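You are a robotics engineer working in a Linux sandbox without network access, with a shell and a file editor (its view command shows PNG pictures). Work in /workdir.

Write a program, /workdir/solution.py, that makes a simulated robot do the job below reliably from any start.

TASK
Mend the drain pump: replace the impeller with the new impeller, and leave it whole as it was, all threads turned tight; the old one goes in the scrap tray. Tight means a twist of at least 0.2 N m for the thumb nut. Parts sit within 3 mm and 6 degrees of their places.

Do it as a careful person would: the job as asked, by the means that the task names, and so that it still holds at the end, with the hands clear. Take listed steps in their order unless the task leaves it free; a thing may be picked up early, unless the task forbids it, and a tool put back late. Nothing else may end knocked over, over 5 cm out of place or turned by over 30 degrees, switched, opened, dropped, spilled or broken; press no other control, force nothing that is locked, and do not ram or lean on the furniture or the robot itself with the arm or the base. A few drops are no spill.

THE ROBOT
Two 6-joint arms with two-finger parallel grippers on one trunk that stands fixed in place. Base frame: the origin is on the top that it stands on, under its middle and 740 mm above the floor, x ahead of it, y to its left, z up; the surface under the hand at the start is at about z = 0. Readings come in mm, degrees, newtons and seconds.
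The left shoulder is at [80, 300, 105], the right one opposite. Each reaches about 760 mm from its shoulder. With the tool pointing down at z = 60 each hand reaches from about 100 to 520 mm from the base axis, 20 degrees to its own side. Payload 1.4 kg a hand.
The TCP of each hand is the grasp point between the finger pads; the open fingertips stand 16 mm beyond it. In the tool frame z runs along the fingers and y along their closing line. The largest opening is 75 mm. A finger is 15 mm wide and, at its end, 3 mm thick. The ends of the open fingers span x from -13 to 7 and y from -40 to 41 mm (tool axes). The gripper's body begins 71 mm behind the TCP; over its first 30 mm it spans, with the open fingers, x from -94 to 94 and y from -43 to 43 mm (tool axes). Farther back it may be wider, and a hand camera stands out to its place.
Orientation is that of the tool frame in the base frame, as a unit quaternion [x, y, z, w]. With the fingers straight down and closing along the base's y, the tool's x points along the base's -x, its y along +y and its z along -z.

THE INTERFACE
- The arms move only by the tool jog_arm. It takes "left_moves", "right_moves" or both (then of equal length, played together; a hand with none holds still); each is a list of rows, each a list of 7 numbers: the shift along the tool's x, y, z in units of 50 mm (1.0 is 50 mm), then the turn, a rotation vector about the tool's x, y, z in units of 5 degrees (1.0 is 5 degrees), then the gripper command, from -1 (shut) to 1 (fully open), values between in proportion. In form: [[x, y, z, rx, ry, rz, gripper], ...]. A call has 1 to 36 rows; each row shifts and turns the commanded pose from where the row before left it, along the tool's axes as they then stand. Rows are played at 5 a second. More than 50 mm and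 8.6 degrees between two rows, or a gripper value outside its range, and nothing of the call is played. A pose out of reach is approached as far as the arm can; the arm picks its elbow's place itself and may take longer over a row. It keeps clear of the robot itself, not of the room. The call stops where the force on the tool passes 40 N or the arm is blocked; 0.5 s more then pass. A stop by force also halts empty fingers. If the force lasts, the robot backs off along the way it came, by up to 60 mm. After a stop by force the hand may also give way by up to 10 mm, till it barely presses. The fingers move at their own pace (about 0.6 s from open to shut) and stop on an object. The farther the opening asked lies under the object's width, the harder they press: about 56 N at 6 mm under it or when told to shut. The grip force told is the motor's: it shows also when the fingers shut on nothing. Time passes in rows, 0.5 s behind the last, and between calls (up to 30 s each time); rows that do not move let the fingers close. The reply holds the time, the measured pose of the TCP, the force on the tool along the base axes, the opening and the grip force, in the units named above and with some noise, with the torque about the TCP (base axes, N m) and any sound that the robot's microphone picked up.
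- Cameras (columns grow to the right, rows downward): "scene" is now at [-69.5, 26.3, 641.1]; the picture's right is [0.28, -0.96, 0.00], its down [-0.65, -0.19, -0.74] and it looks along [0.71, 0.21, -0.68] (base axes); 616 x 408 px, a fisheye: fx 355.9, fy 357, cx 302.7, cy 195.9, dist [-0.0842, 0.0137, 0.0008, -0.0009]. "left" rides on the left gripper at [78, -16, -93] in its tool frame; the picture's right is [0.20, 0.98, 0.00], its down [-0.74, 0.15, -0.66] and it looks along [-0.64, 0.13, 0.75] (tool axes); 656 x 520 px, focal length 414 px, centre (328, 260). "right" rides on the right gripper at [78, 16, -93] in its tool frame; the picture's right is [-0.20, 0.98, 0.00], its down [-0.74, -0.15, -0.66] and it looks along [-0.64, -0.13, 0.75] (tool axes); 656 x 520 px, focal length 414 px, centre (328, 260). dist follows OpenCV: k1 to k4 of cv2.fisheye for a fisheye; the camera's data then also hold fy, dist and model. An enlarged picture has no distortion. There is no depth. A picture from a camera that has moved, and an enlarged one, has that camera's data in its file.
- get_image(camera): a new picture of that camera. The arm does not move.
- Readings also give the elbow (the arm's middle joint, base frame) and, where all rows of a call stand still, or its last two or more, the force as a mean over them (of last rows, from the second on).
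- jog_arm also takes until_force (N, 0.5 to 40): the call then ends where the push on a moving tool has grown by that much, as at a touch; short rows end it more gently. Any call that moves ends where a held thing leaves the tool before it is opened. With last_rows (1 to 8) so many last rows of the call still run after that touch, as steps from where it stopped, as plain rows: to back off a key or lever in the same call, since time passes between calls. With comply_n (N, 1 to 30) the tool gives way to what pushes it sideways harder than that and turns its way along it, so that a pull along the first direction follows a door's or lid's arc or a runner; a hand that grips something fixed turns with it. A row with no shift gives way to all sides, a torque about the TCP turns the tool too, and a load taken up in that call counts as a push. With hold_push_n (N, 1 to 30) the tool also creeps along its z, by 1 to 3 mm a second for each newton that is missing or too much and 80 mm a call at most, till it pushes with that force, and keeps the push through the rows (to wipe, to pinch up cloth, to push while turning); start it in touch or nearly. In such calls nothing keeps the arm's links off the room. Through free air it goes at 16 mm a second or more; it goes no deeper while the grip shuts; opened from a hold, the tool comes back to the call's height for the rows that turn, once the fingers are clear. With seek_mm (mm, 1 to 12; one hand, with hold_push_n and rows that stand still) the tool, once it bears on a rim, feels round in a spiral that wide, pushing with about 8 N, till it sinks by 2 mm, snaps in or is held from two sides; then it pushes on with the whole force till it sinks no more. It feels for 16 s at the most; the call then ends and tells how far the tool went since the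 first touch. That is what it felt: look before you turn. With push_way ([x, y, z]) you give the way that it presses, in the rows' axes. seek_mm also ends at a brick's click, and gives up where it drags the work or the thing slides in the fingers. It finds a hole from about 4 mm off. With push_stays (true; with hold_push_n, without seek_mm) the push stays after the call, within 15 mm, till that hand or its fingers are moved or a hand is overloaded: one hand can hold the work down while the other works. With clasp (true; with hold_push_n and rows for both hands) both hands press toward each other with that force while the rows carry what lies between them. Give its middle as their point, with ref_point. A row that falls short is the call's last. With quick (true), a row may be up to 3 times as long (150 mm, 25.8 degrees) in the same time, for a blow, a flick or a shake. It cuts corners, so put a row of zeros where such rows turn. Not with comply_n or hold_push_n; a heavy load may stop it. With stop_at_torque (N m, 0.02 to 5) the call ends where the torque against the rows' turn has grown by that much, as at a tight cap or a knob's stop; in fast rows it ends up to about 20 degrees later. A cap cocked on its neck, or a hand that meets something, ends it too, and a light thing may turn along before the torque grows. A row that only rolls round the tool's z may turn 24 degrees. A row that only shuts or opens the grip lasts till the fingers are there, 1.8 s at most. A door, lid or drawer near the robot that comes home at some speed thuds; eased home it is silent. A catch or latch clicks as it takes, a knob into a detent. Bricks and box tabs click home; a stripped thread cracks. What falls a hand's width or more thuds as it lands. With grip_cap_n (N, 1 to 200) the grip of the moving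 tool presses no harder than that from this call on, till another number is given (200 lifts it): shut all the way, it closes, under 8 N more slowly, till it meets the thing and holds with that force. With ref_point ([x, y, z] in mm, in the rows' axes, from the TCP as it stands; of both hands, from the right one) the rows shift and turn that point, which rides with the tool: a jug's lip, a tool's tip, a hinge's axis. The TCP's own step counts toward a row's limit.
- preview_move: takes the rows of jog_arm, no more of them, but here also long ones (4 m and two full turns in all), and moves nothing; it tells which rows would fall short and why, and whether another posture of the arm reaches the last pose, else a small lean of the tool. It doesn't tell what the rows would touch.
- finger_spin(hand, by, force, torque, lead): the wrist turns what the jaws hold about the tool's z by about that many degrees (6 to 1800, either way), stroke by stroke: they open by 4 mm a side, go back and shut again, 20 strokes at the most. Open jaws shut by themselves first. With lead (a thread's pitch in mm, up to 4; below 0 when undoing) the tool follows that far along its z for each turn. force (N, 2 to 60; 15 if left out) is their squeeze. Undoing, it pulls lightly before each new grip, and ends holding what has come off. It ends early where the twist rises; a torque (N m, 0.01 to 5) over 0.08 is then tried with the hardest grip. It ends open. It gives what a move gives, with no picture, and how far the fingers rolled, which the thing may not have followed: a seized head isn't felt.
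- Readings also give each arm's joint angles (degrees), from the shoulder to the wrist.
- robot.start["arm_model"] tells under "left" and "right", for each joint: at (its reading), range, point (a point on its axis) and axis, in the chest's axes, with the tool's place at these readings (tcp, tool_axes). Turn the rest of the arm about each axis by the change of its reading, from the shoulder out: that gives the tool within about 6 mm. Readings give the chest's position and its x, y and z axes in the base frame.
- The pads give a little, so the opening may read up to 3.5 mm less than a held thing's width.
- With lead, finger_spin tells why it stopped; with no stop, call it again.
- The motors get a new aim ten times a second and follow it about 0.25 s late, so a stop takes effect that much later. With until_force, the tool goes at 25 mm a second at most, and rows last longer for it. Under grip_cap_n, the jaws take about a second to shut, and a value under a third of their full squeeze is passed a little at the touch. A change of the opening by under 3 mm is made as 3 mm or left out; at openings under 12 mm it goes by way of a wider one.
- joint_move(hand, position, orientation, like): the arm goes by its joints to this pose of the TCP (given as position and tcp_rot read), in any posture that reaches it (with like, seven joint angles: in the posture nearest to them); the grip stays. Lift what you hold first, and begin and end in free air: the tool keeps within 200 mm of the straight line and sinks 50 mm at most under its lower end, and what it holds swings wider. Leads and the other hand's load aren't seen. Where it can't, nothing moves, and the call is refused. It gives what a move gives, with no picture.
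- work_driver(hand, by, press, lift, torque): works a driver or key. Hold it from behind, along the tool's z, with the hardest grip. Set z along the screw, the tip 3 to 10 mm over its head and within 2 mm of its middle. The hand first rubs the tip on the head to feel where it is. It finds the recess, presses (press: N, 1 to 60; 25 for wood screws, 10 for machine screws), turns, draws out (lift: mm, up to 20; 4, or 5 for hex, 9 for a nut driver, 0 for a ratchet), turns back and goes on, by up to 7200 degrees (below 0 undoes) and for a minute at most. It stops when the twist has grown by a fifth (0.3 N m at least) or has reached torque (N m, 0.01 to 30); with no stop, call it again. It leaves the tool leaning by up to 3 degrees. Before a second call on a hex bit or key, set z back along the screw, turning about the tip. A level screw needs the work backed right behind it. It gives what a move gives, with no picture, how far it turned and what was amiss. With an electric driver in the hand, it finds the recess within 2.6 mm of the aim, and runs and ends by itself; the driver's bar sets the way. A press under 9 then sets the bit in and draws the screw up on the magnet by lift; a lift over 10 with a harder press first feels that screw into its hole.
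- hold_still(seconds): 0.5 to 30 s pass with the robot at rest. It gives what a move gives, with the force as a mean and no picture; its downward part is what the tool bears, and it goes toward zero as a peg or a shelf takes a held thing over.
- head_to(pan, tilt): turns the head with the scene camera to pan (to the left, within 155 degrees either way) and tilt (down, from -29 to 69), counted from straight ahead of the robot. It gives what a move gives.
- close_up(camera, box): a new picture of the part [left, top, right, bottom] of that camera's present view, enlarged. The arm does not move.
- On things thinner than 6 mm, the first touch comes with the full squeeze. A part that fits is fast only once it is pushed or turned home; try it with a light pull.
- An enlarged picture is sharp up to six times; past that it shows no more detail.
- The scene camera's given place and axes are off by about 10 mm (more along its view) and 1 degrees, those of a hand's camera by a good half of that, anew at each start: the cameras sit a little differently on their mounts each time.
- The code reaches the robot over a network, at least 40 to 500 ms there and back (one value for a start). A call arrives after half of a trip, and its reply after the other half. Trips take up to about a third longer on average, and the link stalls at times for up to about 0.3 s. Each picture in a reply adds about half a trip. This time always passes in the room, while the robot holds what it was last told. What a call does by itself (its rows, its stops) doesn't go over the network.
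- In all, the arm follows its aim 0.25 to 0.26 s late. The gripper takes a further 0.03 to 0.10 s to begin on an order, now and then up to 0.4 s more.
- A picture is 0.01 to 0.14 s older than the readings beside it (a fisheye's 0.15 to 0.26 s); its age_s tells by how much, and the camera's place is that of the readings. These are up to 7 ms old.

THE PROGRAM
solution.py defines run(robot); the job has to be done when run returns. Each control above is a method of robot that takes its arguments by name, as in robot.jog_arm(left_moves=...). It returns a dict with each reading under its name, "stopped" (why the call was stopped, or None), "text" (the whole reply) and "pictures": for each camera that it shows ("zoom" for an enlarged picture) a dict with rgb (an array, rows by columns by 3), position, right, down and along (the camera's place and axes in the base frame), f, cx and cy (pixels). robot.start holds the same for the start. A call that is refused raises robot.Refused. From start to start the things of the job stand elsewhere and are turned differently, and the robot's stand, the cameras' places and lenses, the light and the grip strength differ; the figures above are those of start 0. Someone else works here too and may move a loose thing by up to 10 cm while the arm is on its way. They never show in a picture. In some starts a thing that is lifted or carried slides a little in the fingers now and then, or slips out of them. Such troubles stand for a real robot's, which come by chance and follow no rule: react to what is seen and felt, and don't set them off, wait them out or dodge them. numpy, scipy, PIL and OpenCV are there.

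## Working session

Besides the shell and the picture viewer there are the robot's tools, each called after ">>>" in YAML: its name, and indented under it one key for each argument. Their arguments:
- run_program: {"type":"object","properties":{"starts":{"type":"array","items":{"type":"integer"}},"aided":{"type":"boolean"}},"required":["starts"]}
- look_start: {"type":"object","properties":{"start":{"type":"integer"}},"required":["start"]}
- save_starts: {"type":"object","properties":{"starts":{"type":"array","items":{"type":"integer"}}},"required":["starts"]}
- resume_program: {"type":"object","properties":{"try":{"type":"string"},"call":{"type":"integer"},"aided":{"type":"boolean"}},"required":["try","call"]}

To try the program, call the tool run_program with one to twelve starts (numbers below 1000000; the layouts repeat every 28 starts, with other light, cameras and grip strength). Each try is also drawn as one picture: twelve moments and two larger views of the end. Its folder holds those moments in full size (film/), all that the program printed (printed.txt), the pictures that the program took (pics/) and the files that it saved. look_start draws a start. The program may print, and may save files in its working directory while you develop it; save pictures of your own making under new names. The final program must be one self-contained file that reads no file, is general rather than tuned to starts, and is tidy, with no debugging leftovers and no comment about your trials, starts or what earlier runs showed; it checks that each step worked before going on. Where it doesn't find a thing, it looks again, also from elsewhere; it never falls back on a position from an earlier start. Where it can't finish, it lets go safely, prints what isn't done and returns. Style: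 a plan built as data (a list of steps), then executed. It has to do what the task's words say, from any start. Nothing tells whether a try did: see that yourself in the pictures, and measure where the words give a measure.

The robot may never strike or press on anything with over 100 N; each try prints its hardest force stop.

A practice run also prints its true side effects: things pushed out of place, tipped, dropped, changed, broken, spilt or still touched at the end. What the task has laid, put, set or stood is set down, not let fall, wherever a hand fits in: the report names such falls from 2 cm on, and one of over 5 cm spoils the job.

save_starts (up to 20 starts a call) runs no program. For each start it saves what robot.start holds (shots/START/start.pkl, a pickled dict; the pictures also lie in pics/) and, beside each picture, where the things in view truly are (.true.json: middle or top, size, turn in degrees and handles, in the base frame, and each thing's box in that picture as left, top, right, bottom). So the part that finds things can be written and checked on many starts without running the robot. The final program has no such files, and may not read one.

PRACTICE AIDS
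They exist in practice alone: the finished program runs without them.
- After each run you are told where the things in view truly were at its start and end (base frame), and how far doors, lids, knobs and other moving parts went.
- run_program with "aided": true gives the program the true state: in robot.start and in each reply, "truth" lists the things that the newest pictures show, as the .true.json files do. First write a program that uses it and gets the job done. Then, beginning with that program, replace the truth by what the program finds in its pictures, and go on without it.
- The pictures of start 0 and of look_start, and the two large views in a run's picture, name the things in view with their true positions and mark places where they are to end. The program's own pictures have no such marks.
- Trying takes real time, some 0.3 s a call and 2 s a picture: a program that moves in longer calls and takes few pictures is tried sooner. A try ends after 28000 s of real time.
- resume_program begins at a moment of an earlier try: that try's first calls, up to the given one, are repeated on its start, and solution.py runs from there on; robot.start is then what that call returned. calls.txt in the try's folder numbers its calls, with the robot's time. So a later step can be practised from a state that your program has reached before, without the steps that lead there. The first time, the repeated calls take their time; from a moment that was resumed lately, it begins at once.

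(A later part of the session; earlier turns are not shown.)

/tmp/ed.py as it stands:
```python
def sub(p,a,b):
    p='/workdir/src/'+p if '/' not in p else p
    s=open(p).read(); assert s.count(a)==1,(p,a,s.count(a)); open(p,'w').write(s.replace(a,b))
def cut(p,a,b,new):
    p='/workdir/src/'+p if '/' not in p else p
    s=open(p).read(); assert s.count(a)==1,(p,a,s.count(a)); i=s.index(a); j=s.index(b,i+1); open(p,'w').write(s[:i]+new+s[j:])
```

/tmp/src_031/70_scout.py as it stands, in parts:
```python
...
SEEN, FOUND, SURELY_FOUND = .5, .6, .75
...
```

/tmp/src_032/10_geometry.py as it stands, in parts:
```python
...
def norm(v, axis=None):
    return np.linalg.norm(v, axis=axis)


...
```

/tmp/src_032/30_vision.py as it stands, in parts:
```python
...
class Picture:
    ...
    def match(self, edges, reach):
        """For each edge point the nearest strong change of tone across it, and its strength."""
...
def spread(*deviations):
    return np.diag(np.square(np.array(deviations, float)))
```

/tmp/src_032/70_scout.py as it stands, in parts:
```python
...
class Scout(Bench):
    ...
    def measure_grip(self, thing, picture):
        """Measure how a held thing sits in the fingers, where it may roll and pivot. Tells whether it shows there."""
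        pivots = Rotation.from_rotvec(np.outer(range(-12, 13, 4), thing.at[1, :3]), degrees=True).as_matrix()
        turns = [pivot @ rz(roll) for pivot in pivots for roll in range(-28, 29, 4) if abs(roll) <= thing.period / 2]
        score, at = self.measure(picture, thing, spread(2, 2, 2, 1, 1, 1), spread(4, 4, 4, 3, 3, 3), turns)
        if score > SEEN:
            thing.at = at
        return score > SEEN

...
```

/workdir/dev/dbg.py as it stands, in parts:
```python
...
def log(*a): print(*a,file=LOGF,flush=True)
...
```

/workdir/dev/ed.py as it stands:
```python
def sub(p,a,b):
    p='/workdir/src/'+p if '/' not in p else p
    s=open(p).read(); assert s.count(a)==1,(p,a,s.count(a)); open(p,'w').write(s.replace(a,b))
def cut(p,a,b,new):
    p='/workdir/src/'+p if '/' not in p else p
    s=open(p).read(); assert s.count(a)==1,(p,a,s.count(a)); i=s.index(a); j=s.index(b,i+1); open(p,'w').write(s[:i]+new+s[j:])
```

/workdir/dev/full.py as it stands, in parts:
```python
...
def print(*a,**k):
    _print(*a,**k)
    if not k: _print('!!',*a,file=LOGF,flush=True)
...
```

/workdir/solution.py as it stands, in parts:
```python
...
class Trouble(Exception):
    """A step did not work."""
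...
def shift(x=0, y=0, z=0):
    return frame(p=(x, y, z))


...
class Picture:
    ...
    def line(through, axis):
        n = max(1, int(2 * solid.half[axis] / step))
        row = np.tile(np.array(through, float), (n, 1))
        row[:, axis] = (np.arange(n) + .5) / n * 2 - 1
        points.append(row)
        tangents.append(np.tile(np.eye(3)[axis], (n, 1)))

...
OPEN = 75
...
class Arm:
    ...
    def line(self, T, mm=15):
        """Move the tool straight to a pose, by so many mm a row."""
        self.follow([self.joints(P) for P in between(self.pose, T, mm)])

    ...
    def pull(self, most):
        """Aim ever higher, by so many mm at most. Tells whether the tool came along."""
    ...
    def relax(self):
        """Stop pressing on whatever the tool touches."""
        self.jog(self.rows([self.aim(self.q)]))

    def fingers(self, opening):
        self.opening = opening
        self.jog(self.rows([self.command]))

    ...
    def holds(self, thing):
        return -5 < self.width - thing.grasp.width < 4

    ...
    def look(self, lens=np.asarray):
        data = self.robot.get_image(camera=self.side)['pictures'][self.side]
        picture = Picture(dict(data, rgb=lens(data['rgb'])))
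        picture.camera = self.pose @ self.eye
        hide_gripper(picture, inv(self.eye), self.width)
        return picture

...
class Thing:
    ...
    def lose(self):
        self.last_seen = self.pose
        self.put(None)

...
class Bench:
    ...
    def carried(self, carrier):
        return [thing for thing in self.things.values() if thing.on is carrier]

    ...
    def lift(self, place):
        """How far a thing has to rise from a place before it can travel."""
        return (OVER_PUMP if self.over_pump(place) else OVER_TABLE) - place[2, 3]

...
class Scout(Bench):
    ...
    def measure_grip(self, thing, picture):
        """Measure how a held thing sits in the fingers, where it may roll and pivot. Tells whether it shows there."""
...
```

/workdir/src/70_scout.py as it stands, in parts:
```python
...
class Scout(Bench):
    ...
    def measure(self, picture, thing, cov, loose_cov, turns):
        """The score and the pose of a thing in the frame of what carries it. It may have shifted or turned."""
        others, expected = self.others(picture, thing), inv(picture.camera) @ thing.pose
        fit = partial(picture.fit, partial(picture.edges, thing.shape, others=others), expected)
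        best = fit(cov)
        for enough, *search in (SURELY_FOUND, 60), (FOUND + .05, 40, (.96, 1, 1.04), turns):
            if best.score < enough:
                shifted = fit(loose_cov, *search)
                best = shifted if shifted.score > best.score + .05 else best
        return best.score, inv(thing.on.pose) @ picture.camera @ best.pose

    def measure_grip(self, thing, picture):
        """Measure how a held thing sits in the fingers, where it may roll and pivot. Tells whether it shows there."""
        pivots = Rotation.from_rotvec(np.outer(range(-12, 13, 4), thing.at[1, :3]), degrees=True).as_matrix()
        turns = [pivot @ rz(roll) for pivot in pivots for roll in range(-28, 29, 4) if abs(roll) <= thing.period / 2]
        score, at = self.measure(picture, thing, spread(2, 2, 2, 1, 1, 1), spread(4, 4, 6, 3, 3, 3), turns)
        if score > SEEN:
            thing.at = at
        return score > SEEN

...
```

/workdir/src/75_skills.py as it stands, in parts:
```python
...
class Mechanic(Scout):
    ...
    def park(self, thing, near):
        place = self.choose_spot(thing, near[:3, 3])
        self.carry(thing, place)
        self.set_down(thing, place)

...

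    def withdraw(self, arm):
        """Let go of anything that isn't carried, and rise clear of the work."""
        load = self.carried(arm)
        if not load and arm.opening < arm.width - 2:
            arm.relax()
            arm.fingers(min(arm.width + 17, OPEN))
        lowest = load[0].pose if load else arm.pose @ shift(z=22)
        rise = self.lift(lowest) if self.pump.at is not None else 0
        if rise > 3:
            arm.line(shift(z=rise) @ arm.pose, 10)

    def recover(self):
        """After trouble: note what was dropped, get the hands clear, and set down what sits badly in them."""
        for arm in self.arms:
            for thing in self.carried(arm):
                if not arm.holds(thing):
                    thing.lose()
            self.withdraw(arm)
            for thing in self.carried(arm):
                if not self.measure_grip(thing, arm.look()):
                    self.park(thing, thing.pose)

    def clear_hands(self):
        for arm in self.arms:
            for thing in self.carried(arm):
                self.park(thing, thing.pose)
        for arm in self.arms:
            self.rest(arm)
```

```bash
cd /workdir && PYTHONPATH=dev python - <<'E'
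from ed import *
sub('70_scout.py',"for enough, *search in (SURELY_FOUND, 60), (FOUND + .05, 40, (.96, 1, 1.04), turns):","for enough, *search in (SURELY_FOUND, 40, (.96, 1, 1.04), turns), (SEEN, 70):")
sub('70_scout.py',"spread(4, 4, 6, 3, 3, 3)","spread(4, 4, 4, 3, 3, 3)")
E
pkill -f t_grip; cat /tmp/g1.txt; timeout 560 python dev/t_grip.py 150 'nut|imp' runs/032_start{29,31,60,7,8}
```

```text
76
32_start29 627 second thumb nut 0.87 roll 21 tilt 12 [-0.72  0.79 -1.08] True True [ 1.69 -1.41  2.32  0.33 -0.57  0.  ] 0.3s
32_start29 490 first thumb nut 0.93 roll 1 tilt 11 [-1.9   0.71  1.82] False False [-0.62 -0.33 -1.59 -9.65 -5.59  0.  ] 0.4s
32_start60 448 first thumb nut 0.73 roll 5 tilt 9 [0.85 0.21 0.93] True True [ 1.62 -1.53  1.69 -2.61 -1.83  0.  ] 0.3s
32_start60 579 second thumb nut 0.78 roll 22 tilt -10 [-3.71  0.15 -0.27] True True [-1.61 -0.52 -1.22 -0.8   1.79  0.  ] 0.3s
32_start29 333 new impeller 0.75 roll 1 tilt 1 [-4.86 -0.65  2.72] True True [  3.91   2.68 -19.05  -0.71  -1.65  21.25] 1.0s
32_start60 323 new impeller 0.91 roll 23 tilt -11 [-1.19  0.08 -3.23] True True [-0.11 -0.05  1.72 -5.67  9.05  3.47] 0.8s
32_start29 490 first thumb nut 0.93 roll 14 tilt -11 [-1.75 -0.74  3.01] False False [-1.45  3.96 -2.25  9.76  4.18  0.  ] 0.3s
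32_start29 337 new impeller 0.75 roll -22 tilt 9 [ 0.5  -0.19  6.38] True True [ 2.01  1.63 -4.45 -2.84  6.67  1.52] 1.1s
32_start29 357 new impeller 0.75 roll 10 tilt 8 [ 2.13 -0.33  0.41] True True [-0.74 -0.4  -0.16 -1.52  3.3   0.11] 1.1s
32_start29 634 second thumb nut 0.81 roll -14 tilt -4 [-1.76 -0.23 -2.66] True True [ 0.96  1.32  1.34  0.17 -0.7   0.  ] 0.3s
32_start29 342 new impeller 0.74 roll -1 tilt 9 [ 1.13 -0.19 -0.55] True True [-1.68 -0.71  0.61 -1.92  3.95  0.94] 1.1s
32_start29 333 new impeller 0.75 roll 4 tilt -11 [ 0.29 -0.54 -2.51] True True [  4.18   2.72 -19.22  -0.86  -1.97  20.61] 1.0s
32_start29 333 new impeller 0.75 roll 9 tilt 8 [ 1.41 -0.15  0.75] True True [  0.62   1.19 -16.28   0.    -1.14  21.81] 1.1s
32_start60 315 new impeller 0.86 roll 25 tilt -4 [ 1.13  0.13 -0.06] True True [-0.15 -0.09  0.97 -2.28  5.68  1.93] 0.8s
32_start29 625 second thumb nut 0.82 roll -15 tilt 9 [-2.76  0.52  0.44] True True [  1.56  -0.16 -14.41   1.03  -0.55   0.  ] 0.3s
32_start60 448 first thumb nut 0.73 roll -21 tilt 5 [-2.3   0.34  0.87] True True [ 1.7  -1.62  1.75 -2.53 -2.62  0.  ] 0.3s
032_start8 494 first thumb nut 0.86 roll 7 tilt 3 [ 2.97 -0.85 -2.6 ] True True [ 3.52  0.07  2.72 -0.65 -2.45  0.  ] 0.0s
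032_start7 607 first thumb nut 0.73 roll -5 tilt 13 [ 0.7  -0.12 -3.56] True True [ 2.03 -0.74  1.81 -2.16 -3.08  0.  ] 0.3s
32_start60 330 new impeller 0.90 roll -16 tilt 2 [-3.6   1.06 -3.36] True True [-0.22 -0.07  0.27 -4.13  8.77 -0.98] 0.8s
32_start60 315 new impeller 0.86 roll -16 tilt 2 [ 1.92  0.51 -0.37] True True [-0.14 -0.09  0.85 -3.13  4.35 -0.66] 0.9s
32_start29 625 second thumb nut 0.82 roll 6 tilt 2 [-2.7   0.23  1.37] True True [  1.46  -0.24 -14.52   1.02  -0.54   0.  ] 0.3s
32_start31 498 first thumb nut 0.83 roll 6 tilt 3 [ 0.24 -0.35 -2.94] True True [ 1.21 -1.63  1.37 -2.17 -0.8   0.  ] 0.0s
32_start60 442 first thumb nut 0.73 roll -12 tilt -13 [-1.69  0.57 -4.72] True True [-1.27  1.3  -1.3   2.09  1.85  0.  ] 0.3s
32_start29 627 second thumb nut 0.87 roll 18 tilt -5 [-0.26  0.72  1.57] True True [ 1.44 -1.72  2.05 -0.11 -1.03  0.  ] 0.3s
32_start60 577 second thumb nut 0.73 roll -12 tilt 9 [ 0.71  0.4  -3.06] True True [-2.88 -0.96 -2.05 -2.8   2.4   0.  ] 0.3s
32_start29 347 new impeller 0.77 roll 6 tilt 10 [2.16 0.06 2.01] True True [-1.23 -0.62  0.24 -1.96  4.91  0.35] 1.1s
32_start29 623 second thumb nut 0.89 roll -1 tilt 5 [-3.12 -0.08  0.87] True True [-13.28  -2.21  11.14  -7.32   5.32   0.  ] 0.3s
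32_start60 330 new impeller 0.90 roll -24 tilt -8 [-6.05 -0.6   1.19] True True [-0.32 -0.12 -1.2  -3.98  6.01  3.13] 0.7s
32_start60 330 new impeller 0.90 roll 11 tilt -1 [-0.36  0.58 -2.53] True True [-0.14 -0.04  0.23 -3.56  3.71 -0.75] 0.8s
32_start29 494 first thumb nut 0.96 roll -3 tilt 13 [-2.5   0.65  0.38] True True [ 0.1  -3.33  0.65  0.17 -0.63  0.  ] 0.3s
32_start60 577 second thumb nut 0.73 roll 16 tilt 1 [-0.75  0.52 -0.42] True True [-2.24 -0.64 -1.6  -1.54  1.96  0.  ] 0.3s
32_start29 494 first thumb nut 0.96 roll 17 tilt -6 [-1.71 -0.19  0.12] True True [-0.28 -2.64  0.06  0.87 -0.57  0.  ] 0.3s
32_start60 313 new impeller 0.86 roll -13 tilt -6 [ 0.02 -0.1  -1.89] True True [ -0.14  -0.11   1.15  -3.53   4.69 -13.09] 0.0s
32_start60 577 second thumb nut 0.73 roll -3 tilt -5 [ 0.89 -1.18  2.52] True True [-3.52 -1.07 -2.43 -2.06  3.87  0.  ] 0.3s
32_start29 492 first thumb nut 0.98 roll 7 tilt -7 [-0.23 -0.   -1.76] True True [  0.19  -2.93 -15.14   0.81  -0.52   0.  ] 0.3s
{'ller': (np.int64(57), 71), ' nut': (np.int64(58), 79)}
```

```bash
cd /workdir && cat > /tmp/a.py <<'E'
import glob,re,numpy as np
np.set_printoptions(precision=1,suppress=True,linewidth=200)
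for d in sorted(glob.glob('runs/0[23][0-9]_start*')):
    if d<'runs/027': continue
    step=None; ctx=None; fits={}
    for l in open(d+'/log.txt'):
        if l.startswith('==== STEP'): step=l[10:40]
        elif l.startswith('  > '): ctx=l.split()[1]
        m=re.match(r'   fit (\d+)\.\d+ (measure|<lambda>) score ([\d.]+) n (\d+) moved \[(.*?)\]',l)
        if m and ctx!='check_seat': fits.setdefault(int(m[1]),[step,ctx,[]])[2].append((float(m[3]),np.array(m[5].split(),float)))
    for n,(step,ctx,f) in fits.items():
        b=f[0]
        if len(f)>1 and f[1][0]>b[0]+.05: b=f[1]
        v=b[1].copy()
        if 'nut' in step: v[5]=0
        if np.linalg.norm(v[:3])>3 or np.linalg.norm(v[3:])>4.5 or b[0]<.55: print(d[5:],n,step,ctx,[x[0] for x in f],b[1])
E
python /tmp/a.py
```

```text
027_start0 177 6 unscrew second thumb nut at  lift_off [0.64, 0.75] [-2.6  1.9 -0.8  0.1  1.1  0. ]
027_start1 88 4 unscrew first thumb nut at c lift_off [0.77, 0.81] [-1.6  2.3  2.1 -0.2 -0.2  0. ]
027_start1 323 11 fit new impeller at call 30 lift_off [0.55, 0.78] [-4.5 -0.  -0.3 -0.1  1.1 -0.4]Traceback (most recent call last):
  File "/tmp/a.py", line 15, in <module>
    if 'nut' in step: v[5]=0
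       ^^^^^^^^^^^^^
TypeError: argument of type 'NoneType' is not iterable
```

```bash
cd /workdir && sed -i "s/step=None/step=''/" /tmp/a.py && python /tmp/a.py
```

```text
027_start0 177 6 unscrew second thumb nut at  lift_off [0.64, 0.75] [-2.6  1.9 -0.8  0.1  1.1  0. ]
027_start1 88 4 unscrew first thumb nut at c lift_off [0.77, 0.81] [-1.6  2.3  2.1 -0.2 -0.2  0. ]
027_start1 323 11 fit new impeller at call 30 lift_off [0.55, 0.78] [-4.5 -0.  -0.3 -0.1  1.1 -0.4]
030_start16 107 4 unscrew first thumb nut at c lift_off [0.82] [-3.5  0.3  0.6  0.1 -0.2 -0. ]
030_start16 205 6 unscrew second thumb nut at  lift_off [0.19, 0.68] [-4.6  1.4  1.4  1.3  0.4 -0. ]
030_start16 410 12 fit volute at call 395 t550 lift_off [0.35, 0.38] [0.1 0.2 0.5 0.  1.  1. ]
030_start16 413 12 fit volute at call 395 t550 gauge [0.42, 0.46] [-0.4  0.1 -0.   0.6  1.6  0.3]
030_start16 415 12 fit volute at call 395 t550 gauge [0.43, 0.48] [-0.2  0.2  0.1  0.2  1.9  1.9]
030_start16 417 12 fit volute at call 395 t550 gauge [0.39, 0.47] [-0.2  0.1  0.1 -0.3  2.4  2.3]
030_start16 419 12 fit volute at call 395 t550 gauge [0.38, 0.48] [-0.2  0.1  0.1 -0.4  2.4  2.2]
030_start16 422 18 clear hands at call 419 t58 carry [0.42, 0.44] [-0.5  0.1 -0.  -0.3  2.4  2. ]
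030_start16 425 18 clear hands at call 419 t58 carry [0.42, 0.45] [-0.6  0.1 -0.1 -0.1  2.2 -1.2]
030_start16 428 18 clear hands at call 419 t58 carry [0.37, 0.44] [-0.6  0.1 -0.  -0.5  2.7  2.3]
030_start16 431 18 clear hands at call 419 t58 carry [0.41, 0.43] [-0.6  0.1 -0.1 -0.2  2.2 -1.1]
030_start16 434 18 clear hands at call 419 t58 carry [0.4, 0.43] [-0.2  0.1  0.1 -0.3  2.3  1.6]
030_start2 392 11 fit new impeller at call 37 lift_off [0.49, 0.53] [ 0.2  1.7 -0.1 -0.1 -0.  -0.2]
030_start2 395 11 fit new impeller at call 37 gauge [0.36, 0.55] [-0.5  3.7 -2.3  3.2 -2.5 -4.9]
030_start9 120 4 unscrew first thumb nut at c lift_off [0.17, 0.79] [-6.1  2.4  1.2  1.1  1.3 -0. ]
030_start9 215 6 unscrew second thumb nut at  lift_off [0.62, 0.64] [-3.5  0.8  1.8 -0.2 -0.1 -0. ]
030_start9 390 12 fit volute at call 373 t532 gauge [0.43, 0.44] [-1.3  0.1 -0.2  0.   0.4 -1. ]
030_start9 392 12 fit volute at call 373 t532 gauge [0.43, 0.44] [-1.3  0.1 -0.2  0.   0.5 -1. ]
030_start9 394 12 fit volute at call 373 t532 gauge [0.43, 0.43] [-1.3  0.1 -0.2  0.   0.5 -1. ]
030_start9 396 12 fit volute at call 373 t532 gauge [0.43, 0.44] [-1.3  0.1 -0.2 -0.   0.5 -1. ]
030_start9 398 12 fit volute at call 373 t532 gauge [0.41, 0.43] [-1.1  0.2 -0.3 -0.   0.4 -0.9]
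030_start9 401 18 clear hands at call 398 t57 carry [0.53, 0.52] [-1.6  0.  -0.1  0.1  0.6 -1. ]
031_start30 517 13 fit lint chamber at call 44 gauge [0.38, 0.83] [-1.7 -0.   0.1 -0.1  5.5 -0.4]
031_start30 521 13 fit lint chamber at call 44 gauge [0.42, 0.74] [-1.8 -0.   0.1  0.   5.3 -0.5]
031_start30 525 13 fit lint chamber at call 44 gauge [0.28, 0.62] [-2.1 -0.2  0.3 -0.2  5.8  0.1]
031_start37 130 4 unscrew first thumb nut at c lift_off [0.2, 0.85] [-4.5  3.3  1.1  1.6 -0.6  3.9]
031_start37 216 6 unscrew second thumb nut at  lift_off [0.67, 0.72] [-2.8  0.7  2.1  0.4 -0.1 -0. ]
032_start15 203 6 unscrew second thumb nut at  lift_off [0.7, 0.78] [-1.2 -3.   0.4 -1.3  0.8  0. ]
032_start15 415 12 fit volute at call 401 t777 lift_off [0.17, 0.3] [ -2.1  -0.  -13.8   1.3  -7.5   1.1]
032_start15 416 12 fit volute at call 401 t777 withdraw [0.17, 0.31] [ -1.9  -0.  -14.4   1.   -6.7   1.2]
032_start15 418 12 fit volute at call 401 t777 set_down [0.18, 0.36] [ -1.9  -0.  -14.4   0.8  -6.6   1.2]
032_start15 426 12 fit volute at call 401 t777 withdraw [0.19, 0.33] [ -2.3  -0.  -14.3   0.9  -5.8   1.1]
032_start15 428 12 fit volute at call 401 t777 set_down [0.17, 0.25] [ -3.5  -0.3 -11.4   1.3  -8.6   0.8]
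032_start15 437 12 fit volute at call 401 t777 withdraw [0.17, 0.7] [ -0.8   0.4 -19.3   0.   -0.3   1.3]
032_start15 499 12 fit volute at call 401 t777 gauge [0.36, 0.89] [ 1.3 -0.   0.1  0.3 -5.3 -3.6]
032_start17 90 4 unscrew first thumb nut at c lift_off [0.37, 0.69] [-0.1  0.9 -8.2  0.1  0.1  4. ]
032_start17 296 11 fit new impeller at call 28 lift_off [0.59, 0.79] [ 4.8 -0.7 -0.2  0.2 -1.4  0.4]
032_start29 329 11 fit new impeller at call 31 lift_off [0.48, 0.72] [  0.2  -0.   -1.3  -0.2   2.4 -20.1]
032_start31 200 6 unscrew second thumb nut at  lift_off [0.63, 0.76] [ 2.  -3.7  1.9 -1.5 -0.5  0. ]
032_start5 396 12 fit volute at call 383 t637 gauge [0.52, 0.81] [-2.3  0.1  0.1  0.3  1.1 -5.5]
032_start5 1337 14 run down first thumb nut at gauge [0.65, 0.65] [ 0.2 -0.2 -3.5 -0.1 -0.1  0. ]
032_start6 340 11 fit new impeller at call 32 lift_off [0.51, 0.77] [  0.6   3.4  -0.4   1.6   2.5 -15.9]
032_start6 509 12 fit volute at call 463 t677 gauge [0.43, 0.82] [ 2.3  0.1  0.1  0.  -6.5 -0.2]
032_start6 513 12 fit volute at call 463 t677 gauge [0.42, 0.85] [ 2.  -0.1  0.4  0.  -7.5 -0.4]
032_start6 576 13 fit lint chamber at call 52 gauge [0.45, 0.83] [ 2.2 -0.1  0.  -0.3 -6.4  0.5]
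032_start6 580 13 fit lint chamber at call 52 gauge [0.47, 0.82] [ 2.  -0.1  0.3  0.1 -7.   0.3]
032_start6 584 13 fit lint chamber at call 52 gauge [0.47, 0.81] [ 2.3  0.  -0.1 -0.2 -6.9  0.6]
032_start6 588 13 fit lint chamber at call 52 gauge [0.44, 0.75] [ 2.4 -0.1  0.1 -0.3 -7.6  0.9]
032_start6 592 13 fit lint chamber at call 52 gauge [0.55, 0.71] [ 2.2 -0.1 -0.  -0.3 -7.1  1.3]
032_start6 596 13 fit lint chamber at call 52 gauge [0.55, 0.73] [ 2.2 -0.1  0.2 -0.3 -7.2  1.4]
032_start6 600 13 fit lint chamber at call 52 gauge [0.49, 0.68] [ 2.1 -0.1  0.1 -0.6 -6.7  1.1]
032_start6 605 13 fit lint chamber at call 52 withdraw [0.21, 0.73] [-7.1  0.8  0.4  2.9 21.4  3.5]
032_start6 609 13 fit lint chamber at call 52 withdraw [0.27, 0.7] [-3.9  2.3  4.5  9.4  7.9  2. ]
```

```bash
cd /workdir && PYTHONPATH=dev python - <<'E'
from ed import *
cut('75_skills.py','    def withdraw(self, arm):','    def clear_hands','''    def withdraw(self, arm):
        """Let go of anything that isn't carried, and rise clear of the work."""
        def rise():
            return self.lift(load[0].pose if load else arm.pose @ shift(z=22)) if self.pump.at is not None else 0

        load = self.carried(arm)
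        if not load and arm.opening < arm.width - 2:
            arm.relax()
            arm.fingers(min(arm.width + 17, OPEN))
        if rise() > 3:
            arm.line(shift(z=rise()) @ arm.pose, 10)
            if rise() > 10:
                raise Trouble(f'the {arm.side} hand is caught')

    def recover(self):
        """After trouble: give up what was dropped or is stuck, get the hands clear, set down what sits badly."""
        for arm in self.arms:
            for thing in self.carried(arm):
                if not arm.holds(thing) or self.lift(thing.pose) > 8 and not arm.pull(40):
                    thing.lose()
            self.withdraw(arm)
            for thing in self.carried(arm):
                if not self.measure_grip(thing, arm.look()):
                    self.park(thing, thing.pose)

''')
E
./mk.sh && python -c "import ast;ast.parse(open('/workdir/solution.py').read())" && cat mk.sh
```

```text
#!/bin/bash
# mk.sh [python line] : src + logging harness (+ a line such as 'UNTIL=6' or 'RESUME="/workdir/runs/../step4.pkl"')
cd /workdir; cat src/*.py dev/dbg.py dev/full.py > solution.py; for l in "$@"; do echo "$l" >> solution.py; done
python -c "import ast;ast.parse(open('solution.py').read())"
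```

>>> run_program:
  starts: [5,34,35,36,40,14,43,45,41,58,65,72]
  aided: true

```text
start 5: the program ran to its end; ended at 1169 s after 761 calls; force stops 0; side effects: none; picture: runs/033_start5/film.png
truly, at the start (base frame, mm): pump volute middle [250.0, 144.0, 80.0], turned -90.0 degrees; lint chamber middle [250.0, 157.0, 112.0], turned -90.0 degrees; new impeller middle [148.0, -9.0, 12.0], turned -61.0 degrees; thumb nut middle [250.0, 196.0, 132.0], turned -90.0 degrees; thumb nut middle [250.0, 104.0, 132.0], turned -90.0 degrees; scrap top [230.0, -130.0, 4.0], turned -112.0 degrees; pump leaflet middle [512.0, 26.0, 133.0], turned -82.0 degrees; scrap tray middle [230.0, -130.0, 11.0], turned -112.0 degrees
truly, at the end (base frame, mm): pump volute middle [250.0, 144.0, 80.0], turned -90.0 degrees; lint chamber middle [250.0, 157.0, 112.0], turned -90.0 degrees; new impeller middle [250.0, 150.0, 76.0], turned -90.0 degrees; thumb nut middle [250.0, 196.0, 132.0], turned -77.0 degrees; thumb nut middle [250.0, 104.0, 132.0], turned -59.0 degrees; impeller middle [228.0, -128.0, 16.0], turned -42.0 degrees; scrap top [230.0, -130.0, 4.0], turned -112.0 degrees; scrap tray middle [230.0, -130.0, 11.0], turned -112.0 degrees
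The pump has its new impeller and is closed tight; the old one is in the scrap tray.

start 34: the program ran to its end; ended at 1064 s after 708 calls; force stops 0; side effects: none; picture: runs/033_start34/film.png
truly, at the start (base frame, mm): seal ring middle [250.0, 150.0, 62.0], turned -90.0 degrees; pump volute middle [250.0, 144.0, 80.0], turned -90.0 degrees; lint chamber middle [250.0, 157.0, 112.0], turned -90.0 degrees; new impeller middle [270.0, 284.0, 12.0], turned 110.0 degrees; thumb nut middle [250.0, 196.0, 132.0], turned -90.0 degrees; thumb nut middle [250.0, 104.0, 132.0], turned -90.0 degrees; scrap top [183.0, -157.0, 4.0], turned 29.0 degrees; scrap tray middle [183.0, -157.0, 11.0], turned 29.0 degrees; pump leaflet middle [516.0, 80.0, 133.0], turned -77.0 degrees
truly, at the end (base frame, mm): seal ring middle [250.0, 150.0, 62.0], turned -90.0 degrees; pump volute middle [250.0, 144.0, 80.0], turned -90.0 degrees; lint chamber middle [250.0, 157.0, 112.0], turned -90.0 degrees; new impeller middle [250.0, 150.0, 76.0], turned 90.0 degrees; thumb nut middle [250.0, 196.0, 132.0], turned -77.0 degrees; thumb nut middle [250.0, 104.0, 132.0], turned -14.0 degrees; impeller middle [184.0, -157.0, 16.0], turned -71.0 degrees; scrap top [183.0, -157.0, 4.0], turned 29.0 degrees; scrap tray middle [183.0, -157.0, 11.0], turned 29.0 degrees; pump leaflet middle [516.0, 80.0, 133.0], turned -77.0 degrees
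The pump has its new impeller and is closed tight; the old one is in the scrap tray.

start 35: the program ran to its end; ended at 1585 s after 1066 calls; force stops 0; side effects: none; picture: runs/033_start35/film.png
truly, at the start (base frame, mm): pump volute middle [250.0, 44.0, 80.0], turned -90.0 degrees; lint chamber middle [250.0, 57.0, 112.0], turned -90.0 degrees; new impeller middle [63.0, -88.0, 12.0], turned 0.0 degrees; thumb nut middle [250.0, 96.0, 132.0], turned -90.0 degrees; thumb nut middle [250.0, 4.0, 132.0], turned -90.0 degrees; scrap top [233.0, -228.0, 4.0], turned -92.0 degrees; scrap tray middle [233.0, -228.0, 11.0], turned -92.0 degrees; pump leaflet middle [541.0, 42.0, 133.0], turned -85.0 degrees
truly, at the end (base frame, mm): seal ring middle [250.0, 50.0, 62.0], turned -90.0 degrees; pump volute middle [250.0, 44.0, 80.0], turned -91.0 degrees; lint chamber middle [250.0, 57.0, 112.0], turned -91.0 degrees; new impeller middle [250.0, 50.0, 76.0], turned -30.0 degrees; thumb nut middle [250.0, 96.0, 132.0], turned 177.0 degrees; thumb nut middle [250.0, 4.0, 133.0], turned -38.0 degrees; impeller middle [231.0, -228.0, 16.0], turned 179.0 degrees; scrap top [233.0, -228.0, 4.0], turned -92.0 degrees; scrap tray middle [233.0, -228.0, 11.0], turned -92.0 degrees
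run down second thumb nut: the second thumb nut does not go on
The pump has its new impeller and is closed tight; the old one is in the scrap tray.

start 36: the program ran to its end; ended at 1430 s after 804 calls; force stops 0; side effects: none; picture: runs/033_start36/film.png
truly, at the start (base frame, mm): pump volute middle [250.0, 44.0, 80.0], turned -90.0 degrees; lint chamber middle [250.0, 57.0, 112.0], turned -90.0 degrees; new impeller middle [82.0, -53.0, 12.0], turned 31.0 degrees; thumb nut middle [250.0, 96.0, 132.0], turned -90.0 degrees; thumb nut middle [250.0, 4.0, 132.0], turned -90.0 degrees; scrap top [251.0, -133.0, 4.0], turned -96.0 degrees; pump leaflet middle [512.0, 72.0, 133.0], turned -103.0 degrees; scrap tray middle [251.0, -133.0, 11.0], turned -96.0 degrees
truly, at the end (base frame, mm): seal ring middle [250.0, 50.0, 62.0], turned -90.0 degrees; pump volute middle [250.0, 44.0, 80.0], turned -90.0 degrees; lint chamber middle [250.0, 57.0, 112.0], turned -90.0 degrees; new impeller middle [250.0, 50.0, 76.0], turned -30.0 degrees; thumb nut middle [250.0, 96.0, 132.0], turned -129.0 degrees; thumb nut middle [250.0, 4.0, 132.0], turned -28.0 degrees; impeller middle [250.0, -134.0, 16.0], turned -155.0 degrees; scrap top [251.0, -133.0, 4.0], turned -96.0 degrees; scrap tray middle [251.0, -133.0, 11.0], turned -96.0 degrees; pump leaflet middle [512.0, 72.0, 133.0], turned -103.0 degrees
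The pump has its new impeller and is closed tight; the old one is in the scrap tray.

start 40: the program ran to its end; ended at 2138 s after 1466 calls; force stops 0; side effects: none; picture: runs/033_start40/film.png
truly, at the start (base frame, mm): seal ring middle [250.0, 50.0, 62.0], turned -90.0 degrees; pump volute middle [250.0, 44.0, 80.0], turned -90.0 degrees; lint chamber middle [250.0, 57.0, 112.0], turned -90.0 degrees; new impeller middle [119.0, 102.0, 12.0], turned 35.0 degrees; thumb nut middle [250.0, 96.0, 132.0], turned -90.0 degrees; thumb nut middle [250.0, 4.0, 132.0], turned -90.0 degrees; scrap top [178.0, -109.0, 4.0], turned -76.0 degrees; pump leaflet middle [519.0, 79.0, 133.0], turned -79.0 degrees; scrap tray middle [178.0, -109.0, 11.0], turned -76.0 degrees
truly, at the end (base frame, mm): seal ring middle [250.0, 50.0, 63.0], turned -90.0 degrees; pump volute middle [250.0, 43.0, 80.0], turned -89.0 degrees; lint chamber middle [250.0, 56.0, 112.0], turned -90.0 degrees; new impeller middle [250.0, 50.0, 76.0], turned -29.0 degrees; thumb nut middle [250.0, 96.0, 138.0], turned 42.0 degrees; thumb nut middle [251.0, 206.0, 8.0], turned 62.0 degrees; impeller middle [176.0, -110.0, 16.0], turned -75.0 degrees; scrap top [178.0, -109.0, 4.0], turned -76.0 degrees; scrap tray middle [178.0, -109.0, 11.0], turned -76.0 degrees; pump leaflet middle [519.0, 79.0, 133.0], turned -79.0 degrees
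run down first thumb nut: the first thumb nut does not go on
run down first thumb nut: the first thumb nut does not go on
run down first thumb nut: the first thumb nut does not go on
run down first thumb nut: the first thumb nut does not go on
run down first thumb nut: no hand can turn the first thumb nut
run down first thumb nut: no hand can turn the first thumb nut
run down first thumb nut: no hand can turn the first thumb nut
run down first thumb nut: no hand can turn the first thumb nut
Not done: run down first thumb nut; run down second thumb nut; tighten second thumb nut; tighten first thumb nut

start 14: the program ran to its end; ended at 1412 s after 877 calls; force stops 0; side effects: none; picture: runs/033_start14/film.png
truly, at the start (base frame, mm): seal ring middle [250.0, 50.0, 62.0], turned -90.0 degrees; pump volute middle [250.0, 44.0, 80.0], turned -90.0 degrees; lint chamber middle [250.0, 57.0, 112.0], turned -90.0 degrees; new impeller middle [282.0, -125.0, 12.0], turned -129.0 degrees; thumb nut middle [250.0, 96.0, 132.0], turned -90.0 degrees; thumb nut middle [250.0, 4.0, 132.0], turned -90.0 degrees; scrap top [171.0, -111.0, 4.0], turned -88.0 degrees; pump leaflet middle [512.0, 105.0, 133.0], turned -75.0 degrees; scrap tray middle [171.0, -111.0, 11.0], turned -88.0 degrees
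truly, at the end (base frame, mm): seal ring middle [251.0, 50.0, 62.0], turned -90.0 degrees; pump volute middle [250.0, 44.0, 80.0], turned -90.0 degrees; lint chamber middle [250.0, 57.0, 112.0], turned -91.0 degrees; new impeller middle [250.0, 50.0, 76.0], turned -30.0 degrees; thumb nut middle [250.0, 96.0, 132.0], turned -133.0 degrees; thumb nut middle [250.0, 4.0, 132.0], turned -39.0 degrees; impeller middle [171.0, -112.0, 16.0], turned -147.0 degrees; scrap top [171.0, -111.0, 4.0], turned -88.0 degrees; scrap tray middle [171.0, -111.0, 11.0], turned -88.0 degrees; pump leaflet middle [512.0, 105.0, 133.0], turned -75.0 degrees
The pump has its new impeller and is closed tight; the old one is in the scrap tray.

start 43: the program ran to its end; ended at 1448 s after 886 calls; force stops 0; side effects: none; picture: runs/033_start43/film.png
truly, at the start (base frame, mm): pump volute middle [250.0, -6.0, 80.0], turned -90.0 degrees; lint chamber middle [250.0, 7.0, 112.0], turned -90.0 degrees; new impeller middle [158.0, -270.0, 12.0], turned 89.0 degrees; thumb nut middle [250.0, 46.0, 132.0], turned -90.0 degrees; thumb nut middle [250.0, -46.0, 132.0], turned -90.0 degrees; scrap top [294.0, -227.0, 4.0], turned -113.0 degrees; scrap tray middle [294.0, -227.0, 11.0], turned -113.0 degrees; pump leaflet middle [509.0, -52.0, 133.0], turned -92.0 degrees
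truly, at the end (base frame, mm): seal ring middle [251.0, 0.0, 62.0], turned -90.0 degrees; pump volute middle [250.0, -5.0, 80.0], turned -90.0 degrees; lint chamber middle [250.0, 8.0, 112.0], turned -90.0 degrees; thumb nut middle [250.0, 46.0, 132.0], turned -86.0 degrees; thumb nut middle [250.0, -46.0, 132.0], turned 24.0 degrees; impeller middle [293.0, -229.0, 16.0], turned 177.0 degrees; scrap top [294.0, -227.0, 4.0], turned -113.0 degrees; scrap tray middle [294.0, -227.0, 11.0], turned -113.0 degrees; pump leaflet middle [509.0, -52.0, 133.0], turned -92.0 degrees
run down second thumb nut: the second thumb nut is not where it was
run down second thumb nut: stopped in row 6 (left hand): the held thing left the tool; the commanded pose is now the measured one
The pump has its new impeller and is closed tight; the old one is in the scrap tray.

start 45: the program ran to its end; ended at 1036 s after 717 calls; force stops 0; side effects: none; picture: runs/033_start45/film.png
truly, at the start (base frame, mm): pump volute middle [200.0, -6.0, 80.0], turned -90.0 degrees; lint chamber middle [200.0, 7.0, 112.0], turned -90.0 degrees; new impeller middle [61.0, -107.0, 12.0], turned -130.0 degrees; thumb nut middle [200.0, 46.0, 132.0], turned -90.0 degrees; thumb nut middle [200.0, -46.0, 132.0], turned -90.0 degrees; scrap top [171.0, -169.0, 4.0], turned -5.0 degrees; scrap tray middle [171.0, -169.0, 11.0], turned -5.0 degrees; pump leaflet middle [427.0, 25.0, 133.0], turned -91.0 degrees
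truly, at the end (base frame, mm): seal ring middle [200.0, 0.0, 62.0], turned -90.0 degrees; pump volute middle [200.0, -6.0, 80.0], turned -90.0 degrees; lint chamber middle [200.0, 8.0, 112.0], turned -90.0 degrees; new impeller middle [200.0, 0.0, 76.0], turned -89.0 degrees; thumb nut middle [200.0, 46.0, 132.0], turned -110.0 degrees; thumb nut middle [200.0, -46.0, 132.0], turned -45.0 degrees; impeller middle [171.0, -169.0, 16.0], turned -76.0 degrees; scrap top [171.0, -169.0, 4.0], turned -5.0 degrees; scrap tray middle [171.0, -169.0, 11.0], turned -5.0 degrees; pump leaflet middle [427.0, 25.0, 133.0], turned -91.0 degrees
The pump has its new impeller and is closed tight; the old one is in the scrap tray.

start 41: the program ran to its end; ended at 1596 s after 909 calls; force stops 0; side effects: none; picture: runs/033_start41/film.png
truly, at the start (base frame, mm): seal ring middle [200.0, 0.0, 62.0], turned -90.0 degrees; pump volute middle [200.0, -6.0, 80.0], turned -90.0 degrees; lint chamber middle [200.0, 7.0, 112.0], turned -90.0 degrees; new impeller middle [186.0, -187.0, 12.0], turned 94.0 degrees; thumb nut middle [200.0, 46.0, 132.0], turned -90.0 degrees; thumb nut middle [200.0, -46.0, 132.0], turned -90.0 degrees; scrap top [287.0, -192.0, 4.0], turned -75.0 degrees; scrap tray middle [287.0, -192.0, 11.0], turned -75.0 degrees; pump leaflet middle [525.0, -17.0, 133.0], turned -93.0 degrees
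truly, at the end (base frame, mm): seal ring middle [200.0, 0.0, 63.0], turned -90.0 degrees; pump volute middle [200.0, -6.0, 80.0], turned -90.0 degrees; lint chamber middle [200.0, 7.0, 112.0], turned -91.0 degrees; thumb nut middle [291.0, 72.0, 8.0], turned -31.0 degrees; thumb nut middle [200.0, 46.0, 133.0], turned 92.0 degrees; impeller middle [285.0, -192.0, 16.0], turned -165.0 degrees; scrap top [287.0, -192.0, 4.0], turned -75.0 degrees; scrap tray middle [287.0, -192.0, 11.0], turned -75.0 degrees
set aside second thumb nut: stopped in row 4 (right hand): the held thing left the tool; the commanded pose is now the measured one
fit new impeller: the new impeller is not where it was
run down first thumb nut: stopped in row 5 (left hand): the held thing left the tool; the commanded pose is now the measured one
run down first thumb nut: the first thumb nut is not where it was
run down first thumb nut: the first thumb nut is not where it was
run down first thumb nut: the first thumb nut is not in the fingers as it should be
run down first thumb nut: the first thumb nut is not in the fingers as it should be
run down first thumb nut: no hand can turn the first thumb nut
run down first thumb nut: no hand can turn the first thumb nut
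run down first thumb nut: no hand can turn the first thumb nut
Not done: run down first thumb nut; run down second thumb nut; tighten second thumb nut; tighten first thumb nut

start 58: the program ran to its end; ended at 1148 s after 761 calls; force stops 0; side effects: none; picture: runs/033_start58/film.png
truly, at the start (base frame, mm): pump volute middle [200.0, 44.0, 80.0], turned -90.0 degrees; lint chamber middle [200.0, 57.0, 112.0], turned -90.0 degrees; thumb nut middle [200.0, 96.0, 132.0], turned -90.0 degrees; thumb nut middle [200.0, 4.0, 132.0], turned -90.0 degrees; scrap top [141.0, -164.0, 4.0], turned -149.0 degrees; pump leaflet middle [477.0, -18.0, 133.0], turned -90.0 degrees; scrap tray middle [141.0, -164.0, 11.0], turned -149.0 degrees
truly, at the end (base frame, mm): seal ring middle [201.0, 50.0, 62.0], turned -90.0 degrees; pump volute middle [200.0, 44.0, 80.0], turned -91.0 degrees; lint chamber middle [200.0, 57.0, 112.0], turned -91.0 degrees; new impeller middle [200.0, 50.0, 76.0], turned 150.0 degrees; thumb nut middle [200.0, 96.0, 132.0], turned -103.0 degrees; thumb nut middle [200.0, 4.0, 133.0], turned -52.0 degrees; impeller middle [140.0, -164.0, 16.0], turned -158.0 degrees; scrap top [141.0, -164.0, 4.0], turned -149.0 degrees; scrap tray middle [141.0, -164.0, 11.0], turned -149.0 degrees
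The pump has its new impeller and is closed tight; the old one is in the scrap tray.

start 65: the program ran to its end; ended at 1511 s after 1135 calls; force stops 0; side effects: none; picture: runs/033_start65/film.png
truly, at the start (base frame, mm): pump volute middle [100.0, -94.0, 80.0], turned 90.0 degrees; lint chamber middle [100.0, -107.0, 112.0], turned 90.0 degrees; new impeller middle [-12.0, -121.0, 12.0], turned 108.0 degrees; thumb nut middle [100.0, -146.0, 132.0], turned 90.0 degrees; thumb nut middle [100.0, -54.0, 132.0], turned 90.0 degrees; scrap top [253.0, 97.0, 4.0], turned -14.0 degrees; scrap tray middle [253.0, 97.0, 11.0], turned -14.0 degrees
truly, at the end (base frame, mm): seal ring middle [100.0, -100.0, 63.0], turned 90.0 degrees; pump volute middle [257.0, -351.0, 15.0], turned -63.0 degrees; lint chamber middle [363.0, -149.0, 17.0], turned 28.0 degrees; new impeller middle [100.0, -100.0, 76.0], turned 149.0 degrees; thumb nut middle [235.0, -101.0, 8.0], turned 157.0 degrees; thumb nut middle [229.0, -198.0, 8.0], turned 172.0 degrees; impeller middle [253.0, 98.0, 16.0], turned 97.0 degrees; scrap top [253.0, 97.0, 4.0], turned -14.0 degrees; scrap tray middle [253.0, 97.0, 11.0], turned -14.0 degrees
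fit new impeller: the right arm cannot go on this way
fit volute: no hand can bring the volute to its place
fit volute: no hand can bring the volute to its place
fit volute: no hand can bring the volute to its place
fit volute: no hand can bring the volute to its place
fit volute: no hand can bring the volute to its place
fit volute: no hand can bring the volute to its place
fit volute: no hand can bring the volute to its place
fit volute: no hand can bring the volute to its place
Not done: fit volute; fit lint chamber; run down first thumb nut; run down second thumb nut; tighten second thumb nut; tighten first thumb nut

start 72: the program ran to its end; ended at 1696 s after 1167 calls; force stops 0; side effects: none; picture: runs/033_start72/film.png
truly, at the start (base frame, mm): seal ring middle [200.0, -150.0, 62.0], turned -90.0 degrees; pump volute middle [200.0, -156.0, 80.0], turned -90.0 degrees; lint chamber middle [200.0, -143.0, 112.0], turned -90.0 degrees; new impeller middle [250.0, -290.0, 12.0], turned -11.0 degrees; thumb nut middle [200.0, -104.0, 132.0], turned -90.0 degrees; thumb nut middle [200.0, -196.0, 132.0], turned -90.0 degrees; scrap tray middle [185.0, -436.0, 11.0], turned -75.0 degrees; pump leaflet middle [436.0, -43.0, 133.0], turned -98.0 degrees
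truly, at the end (base frame, mm): seal ring middle [200.0, -150.0, 62.0], turned -90.0 degrees; pump volute middle [200.0, -156.0, 80.0], turned -90.0 degrees; lint chamber middle [200.0, -143.0, 112.0], turned -90.0 degrees; new impeller middle [200.0, -150.0, 76.0], turned 30.0 degrees; thumb nut middle [200.0, -104.0, 132.0], turned -157.0 degrees; thumb nut middle [200.0, -196.0, 132.0], turned 98.0 degrees; impeller middle [184.0, -453.0, 16.0], turned 115.0 degrees; scrap top [185.0, -436.0, 4.0], turned -75.0 degrees; scrap tray middle [185.0, -436.0, 11.0], turned -75.0 degrees; pump leaflet middle [436.0, -43.0, 133.0], turned -98.0 degrees
run down first thumb nut: the first thumb nut does not go on
run down first thumb nut: the first thumb nut does not go on
The pump has its new impeller and is closed tight; the old one is in the scrap tray.
```

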